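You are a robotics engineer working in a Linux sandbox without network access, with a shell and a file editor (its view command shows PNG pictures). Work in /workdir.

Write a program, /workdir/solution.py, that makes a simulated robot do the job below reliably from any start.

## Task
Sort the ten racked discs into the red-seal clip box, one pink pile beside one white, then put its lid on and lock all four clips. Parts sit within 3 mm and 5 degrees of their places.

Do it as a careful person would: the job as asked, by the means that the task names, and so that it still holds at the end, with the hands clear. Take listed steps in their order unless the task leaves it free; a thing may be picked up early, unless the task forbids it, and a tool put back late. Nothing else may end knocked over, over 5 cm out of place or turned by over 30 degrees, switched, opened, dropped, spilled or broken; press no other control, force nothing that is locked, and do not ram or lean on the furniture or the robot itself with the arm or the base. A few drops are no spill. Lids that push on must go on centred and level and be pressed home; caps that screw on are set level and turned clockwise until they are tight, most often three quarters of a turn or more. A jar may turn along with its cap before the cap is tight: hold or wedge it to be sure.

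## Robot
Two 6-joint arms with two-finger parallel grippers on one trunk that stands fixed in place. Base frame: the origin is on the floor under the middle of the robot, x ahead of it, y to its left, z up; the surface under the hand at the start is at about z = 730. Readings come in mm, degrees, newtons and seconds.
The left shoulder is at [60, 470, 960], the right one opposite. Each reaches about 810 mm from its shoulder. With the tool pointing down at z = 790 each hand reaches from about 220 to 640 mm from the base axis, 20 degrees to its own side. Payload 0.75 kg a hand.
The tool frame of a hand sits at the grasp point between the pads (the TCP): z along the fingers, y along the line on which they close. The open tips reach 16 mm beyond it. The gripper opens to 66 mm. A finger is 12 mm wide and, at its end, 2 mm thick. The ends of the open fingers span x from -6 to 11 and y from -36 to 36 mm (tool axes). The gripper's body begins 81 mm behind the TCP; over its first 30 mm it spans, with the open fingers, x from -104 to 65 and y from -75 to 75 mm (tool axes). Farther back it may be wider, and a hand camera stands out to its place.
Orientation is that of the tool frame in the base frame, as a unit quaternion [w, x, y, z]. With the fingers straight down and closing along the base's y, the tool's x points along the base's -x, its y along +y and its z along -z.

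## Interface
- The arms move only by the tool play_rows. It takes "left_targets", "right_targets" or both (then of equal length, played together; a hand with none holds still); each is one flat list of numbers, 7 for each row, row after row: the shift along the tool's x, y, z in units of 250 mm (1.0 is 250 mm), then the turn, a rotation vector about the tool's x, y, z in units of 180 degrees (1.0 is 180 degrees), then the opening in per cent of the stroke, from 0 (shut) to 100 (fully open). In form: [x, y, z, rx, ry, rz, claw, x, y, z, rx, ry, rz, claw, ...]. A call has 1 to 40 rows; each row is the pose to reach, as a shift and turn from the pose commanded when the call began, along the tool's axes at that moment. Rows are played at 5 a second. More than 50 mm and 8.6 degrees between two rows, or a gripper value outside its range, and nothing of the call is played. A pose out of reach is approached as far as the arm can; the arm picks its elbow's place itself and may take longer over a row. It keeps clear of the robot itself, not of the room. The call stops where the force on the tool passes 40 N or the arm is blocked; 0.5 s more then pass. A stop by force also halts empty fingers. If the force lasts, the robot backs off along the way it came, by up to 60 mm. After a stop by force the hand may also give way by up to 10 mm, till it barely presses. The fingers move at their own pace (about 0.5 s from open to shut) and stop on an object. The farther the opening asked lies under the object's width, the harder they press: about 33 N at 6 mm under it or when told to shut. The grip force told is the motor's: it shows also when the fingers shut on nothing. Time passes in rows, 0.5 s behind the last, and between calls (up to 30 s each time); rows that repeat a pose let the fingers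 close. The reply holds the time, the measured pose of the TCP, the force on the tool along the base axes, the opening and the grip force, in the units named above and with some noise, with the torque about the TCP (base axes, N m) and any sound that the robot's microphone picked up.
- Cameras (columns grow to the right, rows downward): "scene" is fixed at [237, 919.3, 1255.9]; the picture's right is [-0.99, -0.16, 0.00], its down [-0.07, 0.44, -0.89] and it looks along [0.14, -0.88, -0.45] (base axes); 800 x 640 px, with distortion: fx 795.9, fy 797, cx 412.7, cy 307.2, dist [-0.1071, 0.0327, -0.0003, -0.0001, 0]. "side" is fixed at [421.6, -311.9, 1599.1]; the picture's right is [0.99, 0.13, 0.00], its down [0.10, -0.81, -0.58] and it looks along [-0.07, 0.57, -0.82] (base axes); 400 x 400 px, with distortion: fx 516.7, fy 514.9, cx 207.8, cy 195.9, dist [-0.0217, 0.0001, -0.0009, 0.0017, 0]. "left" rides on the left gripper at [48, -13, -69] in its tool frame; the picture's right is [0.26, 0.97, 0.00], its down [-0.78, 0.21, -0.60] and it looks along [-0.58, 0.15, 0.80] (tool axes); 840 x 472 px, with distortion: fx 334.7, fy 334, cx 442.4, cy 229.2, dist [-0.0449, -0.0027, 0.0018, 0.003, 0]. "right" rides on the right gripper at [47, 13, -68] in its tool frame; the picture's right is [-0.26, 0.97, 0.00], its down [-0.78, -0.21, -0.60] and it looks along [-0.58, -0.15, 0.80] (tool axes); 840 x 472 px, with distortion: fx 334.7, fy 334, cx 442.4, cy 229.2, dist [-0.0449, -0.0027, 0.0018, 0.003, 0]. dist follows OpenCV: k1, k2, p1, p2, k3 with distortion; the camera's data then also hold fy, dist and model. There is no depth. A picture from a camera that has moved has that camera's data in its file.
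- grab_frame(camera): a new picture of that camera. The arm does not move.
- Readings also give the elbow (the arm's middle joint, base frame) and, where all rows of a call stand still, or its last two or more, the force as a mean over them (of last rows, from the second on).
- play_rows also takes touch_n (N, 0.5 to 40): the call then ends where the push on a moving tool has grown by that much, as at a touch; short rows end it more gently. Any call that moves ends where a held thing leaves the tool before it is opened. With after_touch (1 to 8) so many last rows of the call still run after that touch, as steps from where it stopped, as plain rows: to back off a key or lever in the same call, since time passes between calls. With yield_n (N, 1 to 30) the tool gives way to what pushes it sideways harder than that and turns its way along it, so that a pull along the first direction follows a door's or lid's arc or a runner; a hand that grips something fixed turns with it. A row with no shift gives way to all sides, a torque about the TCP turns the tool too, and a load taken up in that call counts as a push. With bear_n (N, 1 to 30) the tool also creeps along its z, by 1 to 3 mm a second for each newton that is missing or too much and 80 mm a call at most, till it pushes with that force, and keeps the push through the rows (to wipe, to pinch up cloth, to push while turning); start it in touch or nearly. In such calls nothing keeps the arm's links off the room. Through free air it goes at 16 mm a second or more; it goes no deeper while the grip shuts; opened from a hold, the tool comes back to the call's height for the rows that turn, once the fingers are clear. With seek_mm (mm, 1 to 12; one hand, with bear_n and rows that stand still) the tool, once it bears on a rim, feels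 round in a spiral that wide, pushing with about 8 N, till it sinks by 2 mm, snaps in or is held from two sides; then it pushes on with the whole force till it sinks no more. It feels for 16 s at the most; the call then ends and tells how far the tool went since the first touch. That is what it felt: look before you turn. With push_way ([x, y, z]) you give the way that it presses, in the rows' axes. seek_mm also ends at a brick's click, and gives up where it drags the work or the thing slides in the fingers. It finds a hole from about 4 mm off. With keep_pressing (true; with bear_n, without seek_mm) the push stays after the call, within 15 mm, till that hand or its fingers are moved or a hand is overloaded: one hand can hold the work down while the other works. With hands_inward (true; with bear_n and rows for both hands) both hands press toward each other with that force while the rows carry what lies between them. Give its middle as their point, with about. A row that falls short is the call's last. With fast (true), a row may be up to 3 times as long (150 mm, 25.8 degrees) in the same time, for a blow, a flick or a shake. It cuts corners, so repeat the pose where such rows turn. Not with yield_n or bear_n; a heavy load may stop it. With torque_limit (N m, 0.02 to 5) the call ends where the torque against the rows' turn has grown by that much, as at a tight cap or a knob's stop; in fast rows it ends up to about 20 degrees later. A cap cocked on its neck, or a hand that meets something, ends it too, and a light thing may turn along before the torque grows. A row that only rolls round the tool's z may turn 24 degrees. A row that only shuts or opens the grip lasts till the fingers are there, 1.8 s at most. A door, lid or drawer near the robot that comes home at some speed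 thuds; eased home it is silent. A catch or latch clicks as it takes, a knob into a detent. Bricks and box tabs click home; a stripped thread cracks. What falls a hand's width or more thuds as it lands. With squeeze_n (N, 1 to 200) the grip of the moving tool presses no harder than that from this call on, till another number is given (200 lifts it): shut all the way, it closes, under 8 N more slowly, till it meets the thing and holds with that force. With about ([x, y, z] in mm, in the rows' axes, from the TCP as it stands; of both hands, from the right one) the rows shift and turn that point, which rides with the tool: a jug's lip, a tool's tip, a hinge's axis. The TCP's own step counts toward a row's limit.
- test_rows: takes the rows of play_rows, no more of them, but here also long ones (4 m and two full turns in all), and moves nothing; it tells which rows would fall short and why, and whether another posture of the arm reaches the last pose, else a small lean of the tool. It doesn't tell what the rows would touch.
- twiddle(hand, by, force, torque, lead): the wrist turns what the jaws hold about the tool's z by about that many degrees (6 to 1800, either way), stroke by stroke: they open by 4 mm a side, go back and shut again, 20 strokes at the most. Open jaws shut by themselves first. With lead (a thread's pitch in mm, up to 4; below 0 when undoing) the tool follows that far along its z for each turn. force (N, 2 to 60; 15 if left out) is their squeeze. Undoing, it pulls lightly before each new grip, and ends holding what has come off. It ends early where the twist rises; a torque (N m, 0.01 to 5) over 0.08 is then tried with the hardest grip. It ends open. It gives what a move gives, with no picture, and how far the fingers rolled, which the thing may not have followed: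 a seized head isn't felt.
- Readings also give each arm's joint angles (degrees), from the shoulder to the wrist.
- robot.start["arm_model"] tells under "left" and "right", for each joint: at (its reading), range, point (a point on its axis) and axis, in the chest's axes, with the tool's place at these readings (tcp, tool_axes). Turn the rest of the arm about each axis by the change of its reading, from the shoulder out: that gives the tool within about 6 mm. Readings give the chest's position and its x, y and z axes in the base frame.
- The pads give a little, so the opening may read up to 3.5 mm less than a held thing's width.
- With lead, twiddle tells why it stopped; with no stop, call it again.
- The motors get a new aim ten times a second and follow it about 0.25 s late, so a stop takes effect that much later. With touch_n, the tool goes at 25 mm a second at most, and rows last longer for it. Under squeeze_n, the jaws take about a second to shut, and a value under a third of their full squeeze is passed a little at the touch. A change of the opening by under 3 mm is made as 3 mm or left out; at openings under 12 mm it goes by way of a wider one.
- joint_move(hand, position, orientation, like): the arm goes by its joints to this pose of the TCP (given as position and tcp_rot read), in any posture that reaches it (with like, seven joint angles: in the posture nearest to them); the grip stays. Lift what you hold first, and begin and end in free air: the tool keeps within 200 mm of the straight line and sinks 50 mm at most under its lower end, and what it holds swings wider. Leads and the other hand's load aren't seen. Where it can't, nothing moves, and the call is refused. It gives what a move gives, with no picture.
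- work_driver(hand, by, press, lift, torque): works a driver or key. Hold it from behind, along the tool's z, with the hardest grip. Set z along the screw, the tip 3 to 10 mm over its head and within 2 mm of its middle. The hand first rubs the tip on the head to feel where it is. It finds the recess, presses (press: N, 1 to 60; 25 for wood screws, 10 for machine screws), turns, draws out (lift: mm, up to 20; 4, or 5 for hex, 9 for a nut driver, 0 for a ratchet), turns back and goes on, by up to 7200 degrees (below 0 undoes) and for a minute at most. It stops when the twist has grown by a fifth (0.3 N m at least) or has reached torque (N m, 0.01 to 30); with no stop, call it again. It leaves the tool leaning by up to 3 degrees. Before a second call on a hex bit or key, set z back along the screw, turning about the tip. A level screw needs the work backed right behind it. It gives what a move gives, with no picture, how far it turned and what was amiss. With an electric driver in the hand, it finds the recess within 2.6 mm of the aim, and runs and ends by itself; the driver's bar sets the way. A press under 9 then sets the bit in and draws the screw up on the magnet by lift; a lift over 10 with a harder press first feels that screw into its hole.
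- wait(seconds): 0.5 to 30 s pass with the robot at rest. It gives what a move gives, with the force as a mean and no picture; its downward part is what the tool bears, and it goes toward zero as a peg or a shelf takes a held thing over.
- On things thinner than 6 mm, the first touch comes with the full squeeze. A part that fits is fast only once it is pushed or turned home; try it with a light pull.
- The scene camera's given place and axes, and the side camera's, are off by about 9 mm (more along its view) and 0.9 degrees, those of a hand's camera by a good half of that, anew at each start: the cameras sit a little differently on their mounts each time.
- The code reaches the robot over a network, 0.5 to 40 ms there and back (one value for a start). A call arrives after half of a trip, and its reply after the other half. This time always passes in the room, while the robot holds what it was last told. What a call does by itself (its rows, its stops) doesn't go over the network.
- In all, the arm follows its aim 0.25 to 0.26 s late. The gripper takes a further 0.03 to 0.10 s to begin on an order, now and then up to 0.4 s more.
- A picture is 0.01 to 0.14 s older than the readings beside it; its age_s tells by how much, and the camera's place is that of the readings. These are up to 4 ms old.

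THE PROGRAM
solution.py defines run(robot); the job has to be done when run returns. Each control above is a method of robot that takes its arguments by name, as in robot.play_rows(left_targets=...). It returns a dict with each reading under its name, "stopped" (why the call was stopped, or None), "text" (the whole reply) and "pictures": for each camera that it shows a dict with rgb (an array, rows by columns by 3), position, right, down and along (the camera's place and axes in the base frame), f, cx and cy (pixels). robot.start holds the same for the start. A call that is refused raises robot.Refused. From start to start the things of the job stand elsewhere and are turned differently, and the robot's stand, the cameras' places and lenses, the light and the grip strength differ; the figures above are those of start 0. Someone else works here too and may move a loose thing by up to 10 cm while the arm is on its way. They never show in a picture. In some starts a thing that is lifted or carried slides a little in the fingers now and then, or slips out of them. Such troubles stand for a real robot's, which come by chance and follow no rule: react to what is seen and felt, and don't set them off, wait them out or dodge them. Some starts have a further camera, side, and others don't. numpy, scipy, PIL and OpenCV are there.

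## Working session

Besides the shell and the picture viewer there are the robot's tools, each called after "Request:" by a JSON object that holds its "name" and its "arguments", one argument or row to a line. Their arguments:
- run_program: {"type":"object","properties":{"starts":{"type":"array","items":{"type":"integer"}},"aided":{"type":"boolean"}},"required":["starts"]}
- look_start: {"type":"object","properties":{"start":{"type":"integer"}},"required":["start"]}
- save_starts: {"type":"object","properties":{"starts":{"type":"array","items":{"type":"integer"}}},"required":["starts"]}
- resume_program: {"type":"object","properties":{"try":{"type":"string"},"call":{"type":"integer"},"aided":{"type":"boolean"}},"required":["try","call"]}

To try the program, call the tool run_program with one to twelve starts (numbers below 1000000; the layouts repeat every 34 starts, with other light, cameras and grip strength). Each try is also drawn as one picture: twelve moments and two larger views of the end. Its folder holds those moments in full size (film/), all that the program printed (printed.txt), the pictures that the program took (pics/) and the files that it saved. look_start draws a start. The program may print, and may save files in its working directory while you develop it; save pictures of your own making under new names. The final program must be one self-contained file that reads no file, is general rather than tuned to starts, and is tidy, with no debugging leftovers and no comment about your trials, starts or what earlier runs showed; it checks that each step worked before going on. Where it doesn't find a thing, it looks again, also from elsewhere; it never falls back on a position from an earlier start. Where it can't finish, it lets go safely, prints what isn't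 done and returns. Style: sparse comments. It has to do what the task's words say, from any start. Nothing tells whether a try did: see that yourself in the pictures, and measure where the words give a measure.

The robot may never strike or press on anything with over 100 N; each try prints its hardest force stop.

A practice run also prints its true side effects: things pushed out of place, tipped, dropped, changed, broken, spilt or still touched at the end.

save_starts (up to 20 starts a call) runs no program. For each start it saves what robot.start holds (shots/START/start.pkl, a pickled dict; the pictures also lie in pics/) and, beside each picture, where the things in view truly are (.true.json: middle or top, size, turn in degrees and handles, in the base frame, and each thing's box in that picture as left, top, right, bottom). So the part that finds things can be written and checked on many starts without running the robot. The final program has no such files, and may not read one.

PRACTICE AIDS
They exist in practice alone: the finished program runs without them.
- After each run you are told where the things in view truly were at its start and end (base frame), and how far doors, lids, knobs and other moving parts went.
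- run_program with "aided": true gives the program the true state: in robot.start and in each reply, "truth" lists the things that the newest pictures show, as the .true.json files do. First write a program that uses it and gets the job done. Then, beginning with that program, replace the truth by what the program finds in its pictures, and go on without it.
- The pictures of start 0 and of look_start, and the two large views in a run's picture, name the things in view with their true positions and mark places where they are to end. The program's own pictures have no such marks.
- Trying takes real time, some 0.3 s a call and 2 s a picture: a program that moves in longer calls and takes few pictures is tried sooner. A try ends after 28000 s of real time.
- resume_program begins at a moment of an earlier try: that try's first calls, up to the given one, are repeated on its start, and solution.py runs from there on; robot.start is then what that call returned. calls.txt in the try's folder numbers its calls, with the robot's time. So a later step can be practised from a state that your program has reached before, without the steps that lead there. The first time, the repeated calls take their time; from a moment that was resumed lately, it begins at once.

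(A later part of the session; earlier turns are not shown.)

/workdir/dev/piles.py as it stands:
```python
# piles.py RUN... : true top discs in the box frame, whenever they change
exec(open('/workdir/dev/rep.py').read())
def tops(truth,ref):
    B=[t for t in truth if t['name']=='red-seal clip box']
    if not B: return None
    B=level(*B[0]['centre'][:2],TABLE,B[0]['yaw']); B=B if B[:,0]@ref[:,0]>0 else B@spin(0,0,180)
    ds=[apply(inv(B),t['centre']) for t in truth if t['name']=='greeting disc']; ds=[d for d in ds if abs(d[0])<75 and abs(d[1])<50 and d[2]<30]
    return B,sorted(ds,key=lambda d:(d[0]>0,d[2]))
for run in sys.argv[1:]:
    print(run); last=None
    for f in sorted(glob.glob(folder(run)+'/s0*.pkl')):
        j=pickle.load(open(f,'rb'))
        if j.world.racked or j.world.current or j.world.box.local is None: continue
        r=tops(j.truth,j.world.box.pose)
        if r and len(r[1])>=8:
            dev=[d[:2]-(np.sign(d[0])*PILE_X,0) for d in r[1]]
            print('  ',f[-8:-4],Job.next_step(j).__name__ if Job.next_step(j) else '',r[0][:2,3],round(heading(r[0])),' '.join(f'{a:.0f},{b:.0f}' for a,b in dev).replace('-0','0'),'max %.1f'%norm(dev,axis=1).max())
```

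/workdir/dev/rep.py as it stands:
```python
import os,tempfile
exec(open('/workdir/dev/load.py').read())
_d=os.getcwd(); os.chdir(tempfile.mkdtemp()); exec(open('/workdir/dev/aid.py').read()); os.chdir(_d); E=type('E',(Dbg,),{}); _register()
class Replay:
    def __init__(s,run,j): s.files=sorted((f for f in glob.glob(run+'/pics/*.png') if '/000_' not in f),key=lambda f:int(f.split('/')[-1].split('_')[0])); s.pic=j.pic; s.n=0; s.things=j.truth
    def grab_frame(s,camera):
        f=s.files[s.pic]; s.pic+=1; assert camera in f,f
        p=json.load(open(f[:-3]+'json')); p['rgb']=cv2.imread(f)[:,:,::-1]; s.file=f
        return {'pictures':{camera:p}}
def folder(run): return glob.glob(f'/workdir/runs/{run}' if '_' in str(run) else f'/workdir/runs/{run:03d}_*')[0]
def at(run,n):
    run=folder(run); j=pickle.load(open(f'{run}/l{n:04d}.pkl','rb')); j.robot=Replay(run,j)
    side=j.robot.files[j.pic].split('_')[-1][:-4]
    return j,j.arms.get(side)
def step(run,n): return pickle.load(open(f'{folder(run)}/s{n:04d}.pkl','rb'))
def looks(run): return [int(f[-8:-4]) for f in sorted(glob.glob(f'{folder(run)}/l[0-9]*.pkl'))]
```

```bash
cd /workdir; ls; ls dev dev/src; wc -l dev/src/*; python3 dev/sumr.py 062 2>&1 | head -120
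```

```text
dev
log.txt
pics
runs
shots
solution.py
start0
dev:
a1.py
a10.py
a2.py
a3.py
a4.py
a5.py
a6.py
a7.py
a8.py
a9.py
aid.py
armerr.pkl
base0.py
clipaid.py
cyc.py
discs.py
e1.py
e10.py
e11.py
e12.py
e13.py
e14.py
e15.py
e16.py
e17.py
e18.py
e19.py
e2.py
e20.py
e21.py
e22.py
e23.py
e24.py
e3.py
e4.py
e5.py
e6.py
e7.py
e8.py
e9.py
finger.pkl
full.py
jolt.py
kraw.py
kst.py
kstat.py
lay.py
lg.sh
load.py
m.png
m1.png
mc.sh
mk.sh
mont.py
mounts.pkl
old
p1.py
phase.py
piles.py
plot.py
rep.py
seat.py
smoke.py
src
src_bak_ctx5
src_bak_ctx8
src_bak_ctx9
sub.py
summ.py
sumr.py
sweep.py
t1.py
t_f.py
t_flaps.py
t_haze.py
t_haze2.py
t_lean.py
t_let.py
t_mount.py
t_mount2.py
t_mount3.py
t_mount4.py
t_plan.py
t_plan2.py
t_rack.py
t_sc.py
t_sc2.py
t_search.py
t_slip.py
t_slip2.py
t_wall.py
t_wall2.py
t_wall3.py
t_wall4.py
t_wall5.py
t_wall6.py
tile.py
vis0.py

dev/src:
00_head.py
10_vision.py
20_arm.py
30_world.py
40_plan.py
50_robot.py
60_job.py
  119 dev/src/00_head.py
  298 dev/src/10_vision.py
  127 dev/src/20_arm.py
  347 dev/src/30_world.py
  154 dev/src/40_plan.py
  149 dev/src/50_robot.py
  700 dev/src/60_job.py
 1894 total
062_start108 steps 35 #600 inspect t=772 misfit ['4.7', '4.7', '5.3', '5.3', '4.9', '-0.4'] heard ['snap', 'click', 'click', 'click', 'click']
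     #427 lay_lid TROUBLE the lid is not seated
     #478 pick_lid TROUBLE the left arm did not get there (stopped in row 5 (left hand): the held thing left the tool; the comman
     pick_l:1.6 lay_li(0mm 0d):1.6 pick_l(1mm 0d):2.4 survey(0mm 0d):2.4 pick_l(0mm 0d):2.4 lay_li(0mm 0d):2.4 lock_c(6mm 1d):1.9 lock_c(3mm 1d):1.6 lock_c(2mm 0d):1.6 lock_c(2mm 0d):2.4 inspec(7mm 0d):1.5
       0,-1 0,-1 -1,0 0,1 1,0 0,1 1,0 1,1 0,1 1,1
       0,-1 0,-1 -1,0 0,1 1,0 1,0 0,-1 1,0 0,-1 0,1
062_start111 steps 30 #523 inspect t=635 misfit ['1.0'] heard ['snap', 'click', 'click', 'click', 'click']
     pick_l:2.8 lay_li(0mm 0d):2.8 lock_c(6mm 1d):2.7 lock_c(1mm 0d):2.7 lock_c(11mm 8d):9.2 lock_c(3mm 0d):9.2 inspec(7mm 4d):8.4
       0,2 0,0 0,0 0,-2 1,0 -2,0 1,-1 1,0 1,0 2,2
       2,4 1,4 1,4 1,8 1,5 0,5 0,4 1,5 0,4 1,5
062_start113 steps 45 #532 pick_disc t=672 misfit [] heard []
     #354 lay_disc TROUBLE a straight move is out of the arm's reach
062_start116 steps 32 #581 inspect t=790 misfit ['3.0', '3.0', '6.1', '6.1', '6.2', '0.8', '0.8', '0.6'] heard ['snap', 'click', 'click', 'click', 'click']
     #415 lay_lid TROUBLE the lid is not seated
     pick_l:2.3 lay_li(0mm 0d):2.3 pick_l(4mm 1d):2.3 lay_li(0mm 0d):2.3 lock_c(8mm 2d):3.4 lock_c(2mm 0d):2.1 lock_c(4mm 0d):2.9 lock_c(3mm 0d):2.6 inspec(1mm 0d):2.6
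       0,0 0,0 0,0 0,0 1,2 0,1 0,1 1,1 2,-2 1,1
       1,3 1,3 0,2 1,3 0,2 0,0 -1,1 0,0 0,-2 0,0
062_start118 steps 30 #512 inspect t=648 misfit ['-0.0'] heard ['snap', 'click', 'click', 'click', 'click']
     pick_l:2.6 lay_li(0mm 0d):2.6 lock_c(4mm 1d):1.9 lock_c(3mm 1d):1.7 lock_c(3mm 0d):1.7 lock_c(2mm 0d):1.7 inspec(4mm 0d):2.0
       -1,2 -1,1 -1,-1 -1,0 0,-2 1,1 0,0 0,0 0,0 0,0
       -1,1 -1,1 -1,-1 -1,0 -1,-2 0,2 -1,1 -1,1 -2,1 -1,1
062_start119 steps 30 #490 inspect t=641 misfit ['0.8', '0.8', '0.9'] heard ['snap', 'click', 'click', 'click', 'click']
     pick_l:1.3 lay_li(0mm 0d):1.3 lock_c(6mm 2d):1.4 lock_c(1mm 0d):1.5 lock_c(2mm 0d):1.4 lock_c(2mm 0d):1.4 inspec(4mm 0d):1.5
       -1,0 0,1 0,-1 -1,1 1,0 1,0 1,0 1,0 1,0 1,0
       0,-1 0,0 0,-1 -1,0 1,0 0,1 0,0 1,1 0,1 1,1
062_start120 steps 34 #568 inspect t=761 misfit ['0.1'] heard ['snap', 'click', 'click', 'click', 'click']
     pick_l:2.2 lay_li(0mm 0d):2.2 lock_c(5mm 180d):1.6 lock_c(4mm 0d):2.2 lock_c(2mm 0d):1.6 lock_c(1mm 0d):2.2 inspec(4mm 0d):3.4
       0,1 0,1 0,1 0,1 0,2 1,1 1,1 1,1 0,2 0,1
       -1,2 -1,2 -1,2 -1,2 -2,2 -1,3 0,1 -1,0 0,1 1,0
062_start122 steps 30 #475 inspect t=606 misfit ['0.0'] heard ['snap', 'click', 'click', 'click', 'click']
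     pick_l:1.9 lay_li(0mm 0d):2.3 lock_c(4mm 2d):2.4 lock_c(2mm 0d):2.8 lock_c(2mm 0d):2.8 lock_c(3mm 0d):2.0 inspec(2mm 1d):2.0
       1,1 1,1 0,0 0,-1 1,1 0,0 1,0 0,1 1,2 1,2
       0,2 0,2 0,1 0,1 1,0 -1,-1 0,0 0,0 0,1 0,1
062_start123 steps 30 #494 inspect t=636 misfit ['0.1'] heard ['snap', 'click', 'click', 'click', 'click']
     pick_l:2.7 lay_li(0mm 0d):2.7 lock_c(2mm 0d):1.3 lock_c(2mm 0d):1.3 lock_c(2mm 0d):1.6 lock_c(3mm 1d):1.9 inspec(4mm 1d):2.2
       -1,-3 -1,-1 -1,0 0,0 0,0 0,0 1,-1 1,0 0,0 0,0
       -1,-2 -1,0 -2,1 -1,1 0,1 0,1 0,1 -1,1 0,1 0,1
062_start124 steps 30 #505 inspect t=649 misfit ['3.0', '3.0', '1.1'] heard ['snap', 'click', 'click', 'click', 'click']
     pick_l:1.2 lay_li(0mm 0d):1.2 lock_c(7mm 178d):1.0 lock_c(1mm 0d):1.0 lock_c(1mm 0d):1.0 lock_c(4mm 0d):1.0 inspec(6mm 0d):1.4
       -1,1 -1,1 0,0 0,0 0,0 0,0 0,1 0,1 0,0 1,1
       -1,1 0,1 0,0 0,0 0,1 0,0 1,1 1,-1 1,1 1,1
062_start126 steps 30 #540 inspect t=701 misfit ['3.1', '3.1', '-0.1'] heard ['snap', 'click', 'click', 'click', 'click']
     pick_l:1.8 lay_li(0mm 0d):1.8 lock_c(6mm 180d):1.9 lock_c(2mm 0d):2.4 lock_c(3mm 1d):1.3 lock_c(2mm 0d):1.8 inspec(1mm 0d):1.8
       0,0 1,0 0,0 -1,0 2,0 1,0 0,0 2,0 1,1 1,0
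       0,0 0,0 1,0 0,0 0,-2 0,0 0,-1 0,0 0,0 0,0
062_start127 steps 30 #486 inspect t=616 misfit ['0.4'] heard ['snap', 'click', 'click', 'click', 'click']
     pick_l:1.5 lay_li(0mm 0d):1.5 lock_c(3mm 1d):2.1 lock_c(2mm 0d):3.4 lock_c(3mm 0d):2.1 lock_c(1mm 0d):2.6 inspec(6mm 0d):2.6
       -1,0 1,1 -1,0 0,-1 0,-1 1,0 1,-1 0,-1 1,0 1,-1
       -1,2 0,3 -1,2 -1,1 -1,0 -1,1 -1,-1 -1,0 -1,2 -1,-1
```

```bash
cd /workdir; cat dev/src/60_job.py
```

```text
# ------------------------------------------------------------------- grips

BITE = 18.0
PICKING, LOOSE, LOWERING, PINCHING = 20.0, 9.0, 28.0, 26.0
FLAP_ARC = ((12, -12), (9.5, -14), (7, -15.5), (5, -16.5), (3, -17.5), (1, -18))
LEANING = np.array([2.2, 1.2, 0.8, 2.0, 0.01, 1.5])
CLIP_TRIES = 4
SURVEY = (("left", 430, 230), ("left", 440, 60), ("left", 360, 20), ("left", 360, 200),
          ("right", 430, -70), ("right", 400, 50))
SLIDES = sorted(grid((-37, -30, -22, -12, -5, 0, 5, 12, 22, 30, 37), (-18, 0, 18), (0,)), key=norm)[1:]
PILE_END = {"pink": 0, "white": 180}


def disc_grip(D, flip, lean):
    return D @ spin(0, 0, flip) @ spin(0, lean, 0) @ up(DISC_R - BITE) @ DOWN @ shift(*-TIP)


def leaning(pile, way, tilt):
    """The frame at the top of a disc that stands on the pile's edge, by the end wall if way is 0.

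    Its z runs down the disc, and its y out of the upper face.
    """
    return pile @ spin(0, 0, way) @ shift(DISC_R - 0.8, 0, 0) @ spin(0, -tilt, 0) @ up(2 * DISC_R) @ spin(0, 0, -90) @ DOWN


def disc_release(pile, height, way, tilt, flip):
    return (pile @ shift(-0.15 * height, 0, height + 1.5) @ inv(pile)
            @ leaning(pile, way, tilt) @ up(DISC_R) @ spin(0, 0, flip))


def letting_down(pile, slope, way, tilt, flip, opening=LOWERING, bite=8):
    """The tool's pose at which the disc's top rests on the lower finger at this slope."""
    top = pose(leaning(pile, way, tilt)[:3, :3], leaning(pile, way, 90 - slope)[:3, 3])
    return top @ shift(0, opening / 2 + 1, bite) @ spin(0, 0, flip) @ shift(*-TIP)


def lid_grip(end, side, flip, lean):
    """A pinch across a corner of the lid's ridge, in the lid's frame, with the outer finger the lower."""
    corner = level(72.8 * end, 45.3 * side, 4.8 * abs(np.sin(np.radians(lean))) - 2.0, np.degrees(np.arctan2(side, end)))
    return corner @ spin(0, 7, 0) @ spin(0, 0, flip) @ DOWN @ spin(0, lean, 0) @ shift(*-TIP)


def hooked(corner, height, pull):
    """The lid over its seat, with the held corner at this height and the opposite one bearing on the rim."""
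    far, rise = -np.r_[corner * (LID - 7), 0], (height + 4) / 2
    tilt = np.degrees([-rise / (2 * far[1]), rise / (2 * far[0]), 0])
    return shift(*far + (*pull * corner, -4)) @ spin(*tilt) @ shift(*-far)


def straddle(k, outer, inner, along, flip, lean):
    """The tool's pose in the lid's frame, and its opening, with one tip on the lid and one on flap k.

    The tips' places are measured outward from the flap's hinge.
    """
    out, down = outer[0] - inner, -2 - outer[1]
    middle = shift(HINGE[k % 2] + inner + out / 2, along, -2 - down / 2)
    roll = spin(0, np.degrees(np.arctan2(down, out)), 0) @ up(4.8 * abs(np.sin(np.radians(lean))))
    tool = spin(0, 0, flip) @ DOWN @ spin(0, lean, 0) @ shift(*-TIP)
    return spin(0, 0, 90 * k) @ middle @ roll @ tool, np.hypot(out, down)


# --------------------------------------------------------------------- job

class Job(Body):
    """The job as a series of steps, each chosen from the state that the last one left."""

    def __init__(self, robot):
        super().__init__(robot)
        self.uncalibrated = list(self.arms.values())
        self.counts = {"pink": 0, "white": 0}
        self.astray = []
        self.open_clips = {0, 1, 2, 3}
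        self.tries = [0] * 4
        self.lid_on = self.inspected = False
        self.last = self.arms["left"]

    def next_step(self):
        world = self.world
        if self.uncalibrated:
            return self.calibrate
        if self.lost:
            return self.survey
        if isinstance(world.disc.parent, Arm):
            return self.lay_disc
        if world.racked:
            return self.pick_disc
        if isinstance(world.lid.parent, Arm):
            return self.lay_lid
        if not self.lid_on:
            return self.pick_lid
        if any(self.tries[k] < CLIP_TRIES for k in self.open_clips):
            return self.lock_clip
        return None if self.inspected else self.inspect

    def progress(self):
        return sum(self.counts.values()) + self.lid_on - len(self.open_clips)

    def work(self):
        best, idle, troubles = self.progress(), 0, 0
        while self.next_step() and idle < 24 and troubles < 9:
            try:
                self.next_step()()
            except Trouble as trouble:
                print("Trying again:", trouble)
                troubles += 1
                self.withdraw()
            idle += 1
            if self.progress() > best:
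                best, idle, troubles = self.progress(), 0, 0
            for arm in self.arms.values():
                arm.whim = 3.0 * troubles
        self.finish()

    def finish(self):
        for arm in sorted(self.arms.values(), key=lambda arm: not self.held(arm)):
            for step in (self.set_down, self.park):
                with contextlib.suppress(Trouble):
                    step(arm)
        missing = 2 * len(SLOTS) - sum(self.counts.values())
        if missing:
            print(f"Not done: {missing} of the discs are not on their piles.")
        for colour in self.astray:
            print(f"Perhaps not done: the {colour} pile was not seen lying in its place.")
        if not self.lid_on:
            print("Not done: the lid is not on the box.")
        if self.open_clips:
            print(f"Not done: {len(self.open_clips)} of the clips are not locked.")

    def set_down(self, arm):
        """Lowers what the hand still holds to a free spot on the table and lets it go."""
        held, options = self.held(arm), []
        if not held:
            return
        for x, y, yaw, flip in grid(range(260, 561, 60), range(-300, 481, 60), range(0, 360, 90), (0, 180)):
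            spot = level(x, y, TABLE, yaw)
            T = (spot @ up(10) if held.kind == "lid" else disc_release(spot, 2, 0, 40, flip)) @ inv(held.local)
            options.append((0, [T, up(70) @ T], T))
        best = choose(arm, self.room(arm), options, PINCHING, need=1, ample=2)
        if not best:
            raise Trouble("there is no free spot on the table")
        self.travel(arm, up(70) @ best[1])
        self.straight(arm, best[1], step=6)
        self.grip(arm, PINCHING)
        self.world.place(held, held.pose)
        self.straight(arm, up(70) @ arm.pose)

    def withdraw(self):
        world = self.world
        for arm in self.arms.values():
            if arm.pose[2, 3] < 950:
                with contextlib.suppress(Trouble):
                    self.straight(arm, up(50) @ arm.pose, step=10)
        if not isinstance(world.disc.parent, Arm):
            world.drop_disc()

    # Finding things

    def calibrate(self):
        """Finds how a hand's camera sits, from its own fingers against the wall."""
        arm = self.uncalibrated[0]
        best = 0, arm.given_mount
        for y, tilt, roll in ((300, 35, 0), (200, 45, 30), (380, 25, -30)):
            self.go(arm, shift(380, y * np.sign(arm.shoulder[1]), 1050) @ DOWN @ spin(0, -tilt, 0) @ spin(0, 0, roll))
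            shots = []
            for opening in (22, 44, 66):
                self.grip(arm, opening, 4)
                shots.append((View(arm.side, self.robot.grab_frame(camera=arm.side)["pictures"][arm.side]), arm.opening))
            mount, share = fit_mount(shots, arm.given_mount)
            best = max(best, (share, mount), key=lambda fit: fit[0])
            if share > 0.92:
                break
        self.world.place(self.world.cameras[arm.side], best[1], parent=arm)
        self.uncalibrated.remove(arm)

    def look(self, arm):
        """Takes a picture, and seeks what is no longer in its place. Returns the things seen."""
        world, view = self.world, self.picture(arm.side)
        held = self.held(arm)
        if held:
            world.doubt(held, 0.03 * SLIDING[held.kind])
        seen = world.update(view)
        if held is world.lid and held not in seen and world.follow_slide(view, held):
            seen.append(held)
        if held is world.disc and world.box in seen:
            self.watch_disc()
        for thing in (world.lid, *world.racks, world.box):
            if thing.parent is None and thing.tracked:
                if thing not in seen and self.seek(view, thing):
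                    seen.append(thing)
                thing.misses = 0 if thing in seen else thing.misses + (thing.visible >= 40)
        world.read_colours(view, seen)
        self.view = view
        return seen

    def watch_disc(self):
        """The hand sees its disc edge on, so it takes the scene camera to show a slide in the fingers."""
        world, T = self.world, self.world.disc.pose
        if abs(unit(world.cameras["scene"].pose[:3, 3] - T[:3, 3]) @ T[:3, 1]) > 0.25:
            view = self.picture("scene")
            if len(world.update(view, world.loose)) >= 2:
                world.follow_slide(view, world.disc)

    def seek(self, view, thing):
        """Looks for a thing near its last place and, in a survey, all over the table."""
        world = self.world
        if thing.local is None:
            return (thing is world.lid or world.lid.local is not None) and world.find(view, thing)
        if (thing.visible >= 50 or self.lost) and world.find(view, thing, thing.pose):
            return True
        if self.lost and thing is world.lid and not self.lid_on:
            return any(world.find(view, thing, height=TABLE + z) for z in (LID_ON_TABLE, LID_ON_BLOCK, LID_ON_BOX))
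        return self.lost and thing.misses >= 2 and world.find(view, thing)

    def viewpoint(self, arm, target, distance, R, opening, tried=()):
        """A free pose, turned about as by R, from which the hand's camera looks down on the target."""
        world, options = self.world, []
        aside = -0.6 * np.sign(world.lid.local[1, 3]) if world.lid.parent is arm else 0
        for tilt, yaw in itertools.product(grid(*[(-30, -15, 0, 15, 30)] * 2, (0,)), range(0, 360, 30)):
            T = sighting(turn(tilt) @ turn(yaw * Z) @ R, world.cameras[arm.side].local, target, distance, aside)
            slant = np.degrees(np.arccos(np.clip(-T[2, 2], -1, 1)))
            cost = norm(tilt) / 10 + min(yaw, 360 - yaw) / 10 + max(slant - 15, 0) / 4
            options.append((cost + 15 * sum(gap(T, old)[1] < 45 for old in tried), [T], T))
        best = choose(arm, self.room(arm), options, max(arm.opening, opening or 0), need=8, ample=20)

    def survey(self):
        """Looks over the whole table with both hands."""
        world, seen = self.world, set()
        wanted = {world.box, world.lid, *(disc.rack for disc in world.racked)}
        wanted = {thing for thing in wanted if thing.parent is None and thing.tracked}
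        for distance, yaw in ((420, 0), (360, 30), (450, -30)):
            for side, x, y in SURVEY:
                arm = self.arms[side]
                opening = None if self.held(arm) else STROKE
                T = self.viewpoint(arm, (x, y, TABLE), distance, turn(yaw * Z) @ DOWN[:3, :3], opening)
                if T is not None:
                    self.travel(arm, T, opening)
                    now = self.look(arm)
                    seen.update(now)
                    if world.block_pose is None and world.lid in now:
                        world.find_wall(self.view)
            if all(thing in seen and thing.misses < 2 for thing in wanted):
                break
        else:
            raise Trouble("not everything was found on the table")
        self.lost = False
        if world.block_pose is None:
            world.block_pose = world.lid.pose @ up(-LID_ON_BLOCK)
            if not world.wall_score:
                world.place(world.wall, shift(world.lid.pose[0, 3] + 75, 0, TABLE))

    def sight(self, arm, thing, R, opening=None):
        """Looks at a thing from above with the tool turned about as by R; if need be, from other places."""
        tried = []
        for distance in (220, 290, 360, 260):
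            target = thing.pose[:3, 3] + (BOX[2] if thing is self.world.box else 0) * Z
            T = self.viewpoint(arm, target, distance, R, opening, tried)
            if T is not None:
                tried.append(T)
                self.travel(arm, T, opening)
                seen = self.look(arm)
                if thing in seen and thing.count >= 35:
                    return seen
        self.lost = True
        raise Trouble(f"the {thing.kind} is not where it was")

    def arrive(self, arm, goal, thing, opening=None, sign=None):
        """Travels to goal(), over a thing, and makes sure that the thing, or a sign of it, is still there."""
        aimed = goal()
        self.travel(arm, aimed, opening)
        if (sign or thing) not in self.look(arm):
            self.sight(arm, thing, aimed[:3, :3])
            if gap(aimed, goal())[0] < 15:
                self.travel(arm, goal())
                self.look(arm)
        if gap(aimed, goal())[0] >= 15:
            raise Trouble(f"the {thing.kind} has moved")

    def approach(self, arm, goal, heights, wanted=()):
        """Comes down to goal(0) in stages, and corrects the aim from a picture at each."""
        for height in heights:
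            self.straight(arm, goal(height), step=10)
            self.nudge(arm, goal(height), within=1.2, tries=2)
            aimed, seen = goal(height), self.look(arm)
            count, visible = (sum(thing.count for thing in wanted), sum(thing.visible for thing in wanted))
            if not set(wanted) & set(seen) and count < 0.8 * visible:
                raise Trouble(f"the {wanted[0].kind} was lost from sight")
            if gap(aimed, goal(height))[0] > 8:
                raise Trouble("the aim has shifted")
        self.nudge(arm, goal(heights[-1]))

    def slide(self, thing, reachable):
        """Slides a thing a little, by both fingertips on its top, to where reachable() holds."""
        world, start = self.world, thing.local
        for move in SLIDES:
            move = move + 4 * unit(move)
            thing.local = shift(*move) @ start
            allowed = (thing is world.lid or norm(thing.slid + move) < 45) and not crowded(world, thing)
            thing.local = shift(*move - 4 * unit(move)) @ start
            helps = allowed and reachable()
            thing.local = start
            if helps:
                break
        else:
            raise Trouble(f"no arm reaches far enough at the {thing.kind}")
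        spots = [(0, 0, -2)] if thing is world.lid else [(0, y, RACK[2]) for y in (-18, 18, -54, 54)]
        grips = [level(*spot, yaw) @ DOWN @ shift(*-TIP) for spot in spots for yaw in range(0, 360, 30)]
        options = [(0, [start @ G, shift(*move) @ start @ G, up(45) @ start @ G], G) for G in grips]
        room = Room(world, [thing, *(t for t in world.loose if t.parent is thing)])
        choices = [(*best, arm) for arm in self.arms.values() if (best := choose(arm, room, options, 40))]
        if not choices:
            raise Trouble(f"no arm reaches the {thing.kind}")
        _, grip, arm = min(choices, key=lambda choice: choice[0])
< truncated lines 316-402 >
..., 0, -60 * sign),
                                                        disc_grip(centre, 180, 60 * sign))]
            give, take = choose(giver, room, gives, 26), choose(taker, room, takes, 30)
            if give and take:
                choices.append((give[0] + take[0], give[1], take[1]))
        if not choices:
            raise Trouble("the hands cannot meet")
        _, give, take = min(choices, key=lambda choice: choice[0])
        grip = inv(give @ world.disc.local) @ take
        self.travel(giver, give)
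        self.look(giver)

        def goal(back):
            return world.disc.pose @ grip @ up(-back)

        self.go(taker, goal(70), 30)
        self.look(taker)
        self.approach(taker, goal, (30, 0), [world.disc])
        self.take_disc(taker)
        self.grip(giver, 26)
        self.straight(giver, giver.pose @ up(-60), step=12)
        self.look(taker)

    def lay_disc(self):
        world = self.world
        arm, colour = world.disc.parent, world.current.colour
        best = self.plan_lay(arm, colour, world.disc.local)
        if not best:
            return self.hand_over(arm)

        def goal(height=75):
            return disc_release(world.box.pose @ self.pile_frame(colour), height, *best[1]) @ inv(world.disc.local)

        self.arrive(arm, goal, world.box)
        if world.current.colour != colour:
            return
        self.approach(arm, goal, (20, 0), [world.box, *world.piles.values()])
        R, (way, tilt, flip) = arm.pose[:3, :3], best[1]
        pile = world.box.pose @ self.pile_frame(colour)
        aside = shift(np.clip(TIP[0] - world.disc.local[0, 3], -4, 4), 0, 0)
        rise = DISC_PITCH * (max(self.counts.values()) - self.counts[colour])
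        slopes = np.linspace(74 - tilt, np.degrees(np.arcsin((13 + rise) / (2 * DISC_R))), 6)
        top = self.pile_frame(colour) @ up(DISC_T / 2) @ spin(90, 0, 0)
        self.grip(arm, LOOSE, 2)
        self.counts[colour] += 1
        world.place(world.disc, inv(world.box.pose) @ leaning(pile, way, 90 - slopes[-1]) @ up(DISC_R), LEANING, world.box)
        # The fingers open wide only once they are away from the end wall.
        self.straight(arm, letting_down(pile, slopes[0], way, tilt, flip, LOOSE, 14) @ aside, step=6, rest=0)
        self.straight(arm, *[letting_down(pile, slope, way, tilt, flip) @ aside for slope in slopes[1:]],
                      step=6, opening=LOWERING)
        self.steer_disc(arm, pile @ spin(0, 0, way))
        world.drop_disc()
        world.place(world.piles[colour], top, (3, 0.2, 3, 0.2, 0.01, 0.2), world.box)
        back = arm.pose @ up(-14)
        self.straight(arm, back, step=5, rest=0)
        self.straight(arm, up(60) @ back, step=20)
        self.check_piles(arm, R)

    def check_piles(self, arm, R):
        """Looks into the box, from several sides if need be, and notes the piles that are not in their places."""
        world = self.world
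        self.astray = [colour for colour, count in self.counts.items() if count]
        for yaw in (0, 50, -50):
            seen = self.sight(arm, world.box, turn(yaw * Z) @ R, STROKE)
            self.astray = [colour for colour in self.astray if world.piles[colour] not in seen]
            if not self.astray:
                return

    def steer_disc(self, arm, pile):
        """Rolls a disc that leans on the finger along the end wall, till it is over the middle of its pile."""
        world = self.world
        pile = inv(world.box.pose) @ pile
        for _ in range(3):
            if world.disc not in self.look(arm):
                return
            frame = world.box.pose @ pile
            disc, finger = ((inv(frame) @ T)[1, 3] for T in (world.disc.pose, arm.pose @ shift(*TIP)))
            move = np.clip(-2 * disc, 2 * (disc - finger - 6), 2 * (disc - finger + 6))
            if abs(disc) < 0.7 or move * disc > -0.5:
                return
            self.straight(arm, shift(*move * frame[:3, 1]) @ arm.pose, step=2, rest=2)
            world.place(world.disc, shift(*move / 2 * pile[:3, 1]) @ world.disc.local, 0.6 * LEANING, world.box)

    # Lid

    def lid_seat(self, half_turn):
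        return self.world.box.pose @ spin(0, 0, half_turn) @ up(LID_ON_BOX)

    def lid_misfit(self):
        """How far the lid's highest corner lies above its seat."""
        corners = grid((-1, 1), (-1, 1), (0,)) * (*LID - 5, 1)
        return apply(self.world.lid.pose, corners)[:, 2].max() - TABLE - LID_ON_BOX

    def plan_seating(self, arm, room, held):
        corner, options = np.sign(apply(inv(held), TIP)[:2]), []
        for half_turn in (0, 180):
            low, high = (self.lid_seat(half_turn) @ hooked(corner, h, 0) @ inv(held) for h in (3, 20))
            options.append((0, [low, high, up(35) @ high], (half_turn, corner)))
        return choose(arm, room, options, PINCHING)

    def plan_lid(self, arm):
        world, options = self.world, []
        rooms = Room(world, [world.lid, world.box]), Room(world, [world.lid])
        for plan in itertools.product((1, -1), (1, -1), (90, -90), range(-30, 31, 10)):
            grip = lid_grip(*plan)
            cost = abs(plan[3]) / 3 + 8 * (inv(grip)[1, 3] * arm.given_mount[1, 3] > 0)
            G = world.lid.pose @ grip
            pick = choose(arm, rooms[int(world.lid.height < TABLE + BOX[2])], [(cost, [G, up(50) @ G], 0)], PINCHING)
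            lay = pick and self.plan_seating(arm, rooms[0], inv(grip))
            if lay:
                options.append((pick[0] + lay[0], arm, plan))
        return options

    def pick_lid(self):
        world = self.world
        options = [option for arm in self.arms.values() for option in self.plan_lid(arm)]
        if not options:
            raise Trouble("no arm reaches both the lid and the box")
        _, arm, plan = min(options, key=lambda option: option[0])

        def goal(height=50):
            return up(height) @ world.lid.pose @ lid_grip(*plan)

        self.arrive(arm, goal, world.lid, PINCHING)
        self.approach(arm, goal, (24, 9), [world.lid])
        for height in (5, 2, 0):
            self.nudge(arm, goal(height), within=0.3, tries=1)
        self.send(arm, [arm.command] * 6, [23, 20, 17, 0, 0, 0])
        if not 8 < arm.opening < 20:
            self.grip(arm, PINCHING)
            raise Trouble("the fingers missed the lid's ridge")
        if world.lid.height == TABLE + LID_ON_BLOCK:
            world.block_pose = world.lid.pose @ up(-LID_ON_BLOCK)
        self.lid_slides(arm)
        world.box.tracked = True
        self.straight(arm, up(15) @ arm.pose, step=4, rest=0)
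        self.straight(arm, up(40) @ arm.pose, step=10, rest=2)
        self.look(arm)

    def lid_slides(self, arm):
        """The lid is in the fingers, and may have turned about the pinch."""
        world = self.world
        local = inv(arm.pose) @ world.lid.pose
        world.place(world.lid, local, (0.3,) * 6, arm)
        A = adjoint(shift(*-TIP) @ local)
        world.cover[world.block[world.lid], world.block[world.lid]] += A @ np.diag(np.square((1.5, 0.8, 0.6, 4, 4, 3))) @ A.T

    def lay_lid(self):
        """Hooks the lid's far corner over the rim, draws it back against the box and lets the rest down."""
        world = self.world
        arm = world.lid.parent
        best = self.plan_seating(arm, Room(world, [world.box]), world.lid.local)
        if not best:
            raise Trouble("the box is out of the arm's reach")
        half_turn, corner = best[1]

        def goal(lift, height=20, pull=-3.5):
            return up(lift) @ self.lid_seat(half_turn) @ hooked(corner, height, pull) @ inv(world.lid.local)

        before = world.box.pose
        for yaw in (0, 40, -40, 80):
            seen = self.sight(arm, world.box, turn(yaw * Z) @ goal(0, 3)[:3, :3])
            if world.lid in seen and world.lid.share > 0.85:
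                break
            world.doubt(world.lid, 0.5 * SLIDING["lid"])
        if gap(before, world.box.pose)[0] > 10:
            raise Trouble("the box has moved")
        self.travel(arm, goal(35))
        self.look(arm)
        self.approach(arm, goal, (16,))
        self.snaps = 0
        for stage in ((8, 20, -3.5), (0, 20, -3.5), (0, 20, 3), (0, 12, 3.7), (0, 7, 4.2), (0, 3, 4.5)):
            self.straight(arm, goal(*stage), step=3)
            self.nudge(arm, goal(*stage), within=0.8, tries=1)
        self.grip(arm, PINCHING - 2)
        world.place(world.lid, self.lid_seat(half_turn) @ shift(*3.5 * corner, 1), (3, 3, 3, 2, 2, 2))
        world.doubt(world.box, 4 * RESTING)
        world.lid.height, world.box.tracked = TABLE + LID_ON_BOX, False
        for pile in world.piles.values():
            pile.tracked = False
        self.straight(arm, up(40) @ arm.pose, step=8)
        if not self.lid_seated(arm) and not any(self.rub_lid(arm, radius) for radius in (4, 6)):
            raise Trouble("the lid is not seated")
        self.lid_on = True
        world.place(world.lid, level(*world.lid.pose[:2, 3], world.lid.height, heading(world.lid.pose)), RESTING)
        world.place(world.box, up(-LID_ON_BOX), parent=world.lid)

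    def lid_seated(self, arm):
        """The lid snaps as it drops over the rim, and then lies low and level."""
        for yaw in (0, 60):
            self.sight(arm, self.world.lid, turn(yaw * Z) @ arm.pose[:3, :3], STROKE)
        return self.lid_misfit() < (2.2 if self.snaps else 0.5)

    def rub_lid(self, arm, radius):
        """Circles a lid that rests on the rim under both fingertips. Returns whether that has seated it."""
        world = self.world
        grips = [level(0, 0, -1, yaw) @ DOWN @ shift(*-TIP) for yaw in (90, -90)]

        def middle():
            off = (heading(world.box.pose) - heading(world.lid.pose) + 90) % 180 - 90
            return level(*world.lid.pose[:2, 3], TABLE + LID_ON_BOX, heading(world.lid.pose)), np.clip(off, -4, 4)

        options = [(0, [middle()[0] @ G, up(45) @ middle()[0] @ G], G) for G in grips]
        best = choose(arm, Room(world, [world.lid, world.box]), options, 60)
        if not best or self.lid_misfit() > 9:
            return False
        self.arrive(arm, lambda: up(45) @ middle()[0] @ best[1], world.lid, 60)
        (L, off), angles = middle(), np.radians(np.arange(0, 720, 20))
        self.straight(arm, up(2) @ L @ best[1], step=6)
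        circles = [level(radius * np.cos(a), radius * np.sin(a), 0, off + 0.75 * radius * np.sin(2.5 * a)) for a in angles]
        for part in ([np.eye(4)] * 3, circles[:18], circles[18:] + [np.eye(4)] * 2):
            self.push(arm, [arm.bearing(L @ T @ best[1], -4 * Z) for T in part], [60] * len(part))
        self.straight(arm, up(45) @ arm.pose, step=9)
        world.doubt(world.lid, (3, 3, 2, 1, 1, 2))
        return self.lid_seated(arm)

    # Clips

    def plan_clips(self):
        """Ways to lock the open clips, as (cost, arm, clip, plan)."""
        world, choices = self.world, []
        L, room = world.lid.pose, Room(world, [world.lid, world.box])
        for arm, k in itertools.product(self.arms.values(), (k for k in self.open_clips if self.tries[k] < CLIP_TRIES)):
            spread, options = FLAP_HALF[k % 2] - 22, []
            for plan in itertools.product((-48, -38), (0, -spread, spread), (90, -90), range(-40, 41, 10)):
                (first, wide), (last, narrow) = (straddle(k, outer, *plan) for outer in (FLAP_ARC[0], FLAP_ARC[-1]))
                cost = (48 + plan[0]) / 10 + abs(plan[1]) / 8 + abs(plan[3]) / 5
                options.append((cost, [L @ last @ up(-45), L @ last, L @ first, up(45) @ L @ first], plan))
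            best = choose(arm, room, options, (50, 50, 62, 62))
            if best:
                choices.append((best[0] + 4 * (arm is not self.last) + 20 * self.tries[k], arm, k, best[1]))
        return choices

    def squeeze_flap(self, arm, k, plan):
        """One finger holds the lid down while the other folds the flap and squeezes it. Returns whether it clicked."""
        L, clicks = self.world.lid.pose, self.clicks
        outward = (L @ spin(0, 0, 90 * k))[:3, 0]

        def stage(outer, inner, press):
            grip, width = straddle(k, outer, inner, *plan[1:])
            return arm.bearing(L @ grip, -press * (Z + (12 - outer[0]) / 90 * outward)), width

        commands, widths = zip(*(stage(outer, plan[0], press) for outer, press in
                                 zip(FLAP_ARC[:1] * 2 + FLAP_ARC, (5, 10, 14, 17, 20, 20, 20, 20))))
        with contextlib.suppress(Trouble):
            self.push(arm, commands + commands[-1:] * 3, [*widths, *widths[-1] - np.array([3, 6, 6])])
            for depth, press in ((20, 22), (21.5, 24), (22.5, 25)):
                if self.clicks == clicks:
                    inner = 2 - np.sqrt(max(arm.opening, 32) ** 2 - (depth - 2) ** 2)
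                    command = stage((2, -depth), inner, press)[0]
                    self.push(arm, [(arm.command + command) / 2] + [command] * 2, [arm.opening - 6.5] * 3)
        # Opening the fingers now would jerk the box and scatter the piles.
        with contextlib.suppress(Trouble):
            self.push(arm, np.linspace(arm.command, arm.bearing(arm.pose, 0 * Z), 7)[1:], [arm.asked] * 6)
        return self.clicks > clicks

    def lock_clip(self):
        world, choices = self.world, self.plan_clips()
        if not choices:
            return self.slide(world.lid, self.plan_clips)
        _, arm, k, plan = min(choices, key=lambda choice: choice[0])
        self.last = arm
        grip, width = straddle(k, FLAP_ARC[0], *plan)

        def goal(height=45):
            return up(height) @ world.lid.pose @ grip

        self.arrive(arm, goal, world.lid, width)
        self.approach(arm, goal, (24,), [world.lid])
        self.straight(arm, goal(0), step=4)
        self.tries[k] += 1
        self.inspected = False
        world.doubt(world.lid, 4 * RESTING)
        if self.squeeze_flap(arm, k, plan):
            self.open_clips.remove(k)
        self.straight(arm, arm.pose @ up(-45), step=9)
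        self.look(arm)
        if k in self.open_clips:
            raise Trouble("a clip did not click")

    def inspect(self):
        """Looks down on the box to see that no flap has sprung open again."""
        world, arm, hazes = self.world, self.last, {k: [] for k in range(4)}
        for yaw in (0, 60, -60, 120, -120):
            self.sight(arm, world.lid, turn(yaw * Z) @ DOWN[:3, :3], STROKE)
            for k, seen in hazes.items():
                haze = flap_haze(self.view, world.lid.pose, k, world.wall.pose)
                seen += [] if haze is None else [haze]
            if min(map(len, hazes.values())) >= 2:
                break
        for k, seen in hazes.items():
            if sum(haze > 0.18 for haze in seen) >= max(2, len(seen) / 2):
                self.open_clips.add(k)
                self.tries[k] = max(self.tries[k], CLIP_TRIES - 2)
        self.inspected = True


def run(robot):
    Job(robot).work()
```

```bash
cd /workdir; sed -n 312,405p dev/src/60_job.py
```

```text
        choices = [(*best, arm) for arm in self.arms.values() if (best := choose(arm, room, options, 40))]
        if not choices:
            raise Trouble(f"no arm reaches the {thing.kind}")
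        _, grip, arm = min(choices, key=lambda choice: choice[0])
        self.arrive(arm, lambda: up(45) @ thing.pose @ grip, thing, 40)
        start, force = thing.pose, -10 * Z + 4 * unit(move)
        self.straight(arm, start @ grip, step=6)
        commands = [arm.bearing(shift(*share * move) @ start @ grip, force) for share in np.linspace(0, 1, 10)]
        self.push(arm, commands, [40] * len(commands))
        self.straight(arm, up(45) @ arm.pose, step=9)
        world.place(thing, shift(*move) @ start, 6 * RESTING)
        self.sight(arm, thing, arm.pose[:3, :3])
        thing.slid += thing.pose[:3, 3] - start[:3, 3]

    # Discs

    def pile_frame(self, colour):
        """The frame on top of a pile, with x toward its end of the box."""
        return spin(0, 0, PILE_END[colour]) @ shift(PILE_X, 0, BOX_FLOOR + DISC_PITCH * self.counts[colour])

    def plan_pick(self, arm, room, disc):
        options, seated, drawn = [], disc.drawn(0), up(45) @ disc.drawn(30)
        for plan in itertools.product((0, 180), range(-70, 71, 10)):
            G = disc_grip(seated, *plan)
            options.append((abs(plan[1]) / 15 + max(abs(plan[1]) - 40, 0) / 6, [G, up(75) @ G, disc_grip(drawn, *plan)], plan))
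        return choose(arm, room, options, PICKING, need=3)

    def plan_lay(self, arm, colour, held):
        pile, options = self.world.box.pose @ self.pile_frame(colour), []
        for plan in itertools.product((0, -15, 15, -30, 30), range(0, 41, 8), (0, 180)):
            poses = [disc_release(pile, h, *plan) @ inv(held) for h in (75, 0)]
            poses += [letting_down(pile, slope, *plan) for slope in (63 - plan[1], 16)]
            options.append((abs(plan[0]) / 3 + abs(plan[1] - 26) / 6, poses, plan))
        return choose(arm, Room(self.world), options, (2, 6, LOWERING, LOWERING), need=2, ample=7)

    def choose_disc(self):
        world, choices, room = self.world, [], Room(self.world)
        lays = {(arm, colour): self.plan_lay(arm, colour, shift(*TIP + (DISC_R - BITE) * Z))
                for arm in self.arms.values() for colour in self.counts}
        for arm, disc in itertools.product(self.arms.values(), world.racked):
            pick, lay = self.plan_pick(arm, room, disc), lays[arm, disc.colour]
            if pick:
                choices.append((pick[0] + (lay[0] if lay else 30) + 4 * (arm is not self.last), arm, disc, pick[1]))
        return choices and min(choices, key=lambda choice: choice[0])[1:]

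    def within_reach(self, rack):
        room = Room(self.world)
        return all(any(self.plan_pick(arm, room, disc) for arm in self.arms.values())
                   for disc in self.world.racked if disc.rack is rack)

    def take_disc(self, arm):
        self.grip(arm, 0, 4)
        centre = (inv(arm.pose) @ self.world.disc.pose)[:3, 3] * (1, 0, 1)
        self.world.place(self.world.disc, shift(*centre), (1.5, 0.4, 1.0, 0.6, 0.01, 0.6), arm)

    def pick_disc(self):
        world, choice = self.world, self.choose_disc()
        if not choice:
            rack = world.racked[0].rack
            return self.slide(rack, lambda: self.within_reach(rack))
        arm, disc, plan = choice
        self.last, world.current = arm, disc
        world.place(world.disc, disc.seat, (1.5, 1, 0.5, 1.5, 0.01, 0.8), disc.rack)

        def goal(height=75):
            tip = apply(disc_grip(world.disc.pose, *plan), TIP) + height * Z
            return pose(disc_grip(disc.drawn(0), *plan)[:3, :3], tip) @ shift(*-TIP)

        self.arrive(arm, goal, disc.rack, PICKING, world.disc)
        self.approach(arm, goal, (28, 0), [world.disc, disc.rack])
        self.take_disc(arm)
        world.racked.remove(disc)
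        hold = inv(disc.drawn(0)) @ arm.pose
        self.straight(arm, *[disc.drawn(height) @ hold for height in (5, 10, 15, 21, 30)], step=10, rest=0)
        self.straight(arm, up(45) @ arm.pose, step=20, rest=2)
        if world.disc not in self.look(arm) and arm.opening < 0.1:
            world.racked.append(disc)
            world.drop_disc()
            raise Trouble("the fingers came up empty")

    def hand_over(self, giver):
        """Passes the disc to the other hand, in the air between the two."""
        world, choices = self.world, []
        taker = next(arm for arm in self.arms.values() if arm is not giver)
        sign, room = np.sign(giver.shoulder[1]), Room(world)
        held = shift(*world.disc.local[:3, 3])
        for y, yaw in itertools.product((-40, 0, 40), (-15, 0, 15)):
            centre = level(360, y, 930, 90 + yaw)
            gives = [(0, [T], T) for T in (centre @ spin(0, 60 * sign, 0) @ spin(0, 0, flip) @ DOWN @ inv(held)
                                           for flip in (0, 180))]
            takes = [(0, [G, G @ up(-70)], G) for G in (disc_grip(centre, 0, -60 * sign),
                                                        disc_grip(centre, 180, 60 * sign))]
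            give, take = choose(giver, room, gives, 26), choose(taker, room, takes, 30)
            if give and take:
```

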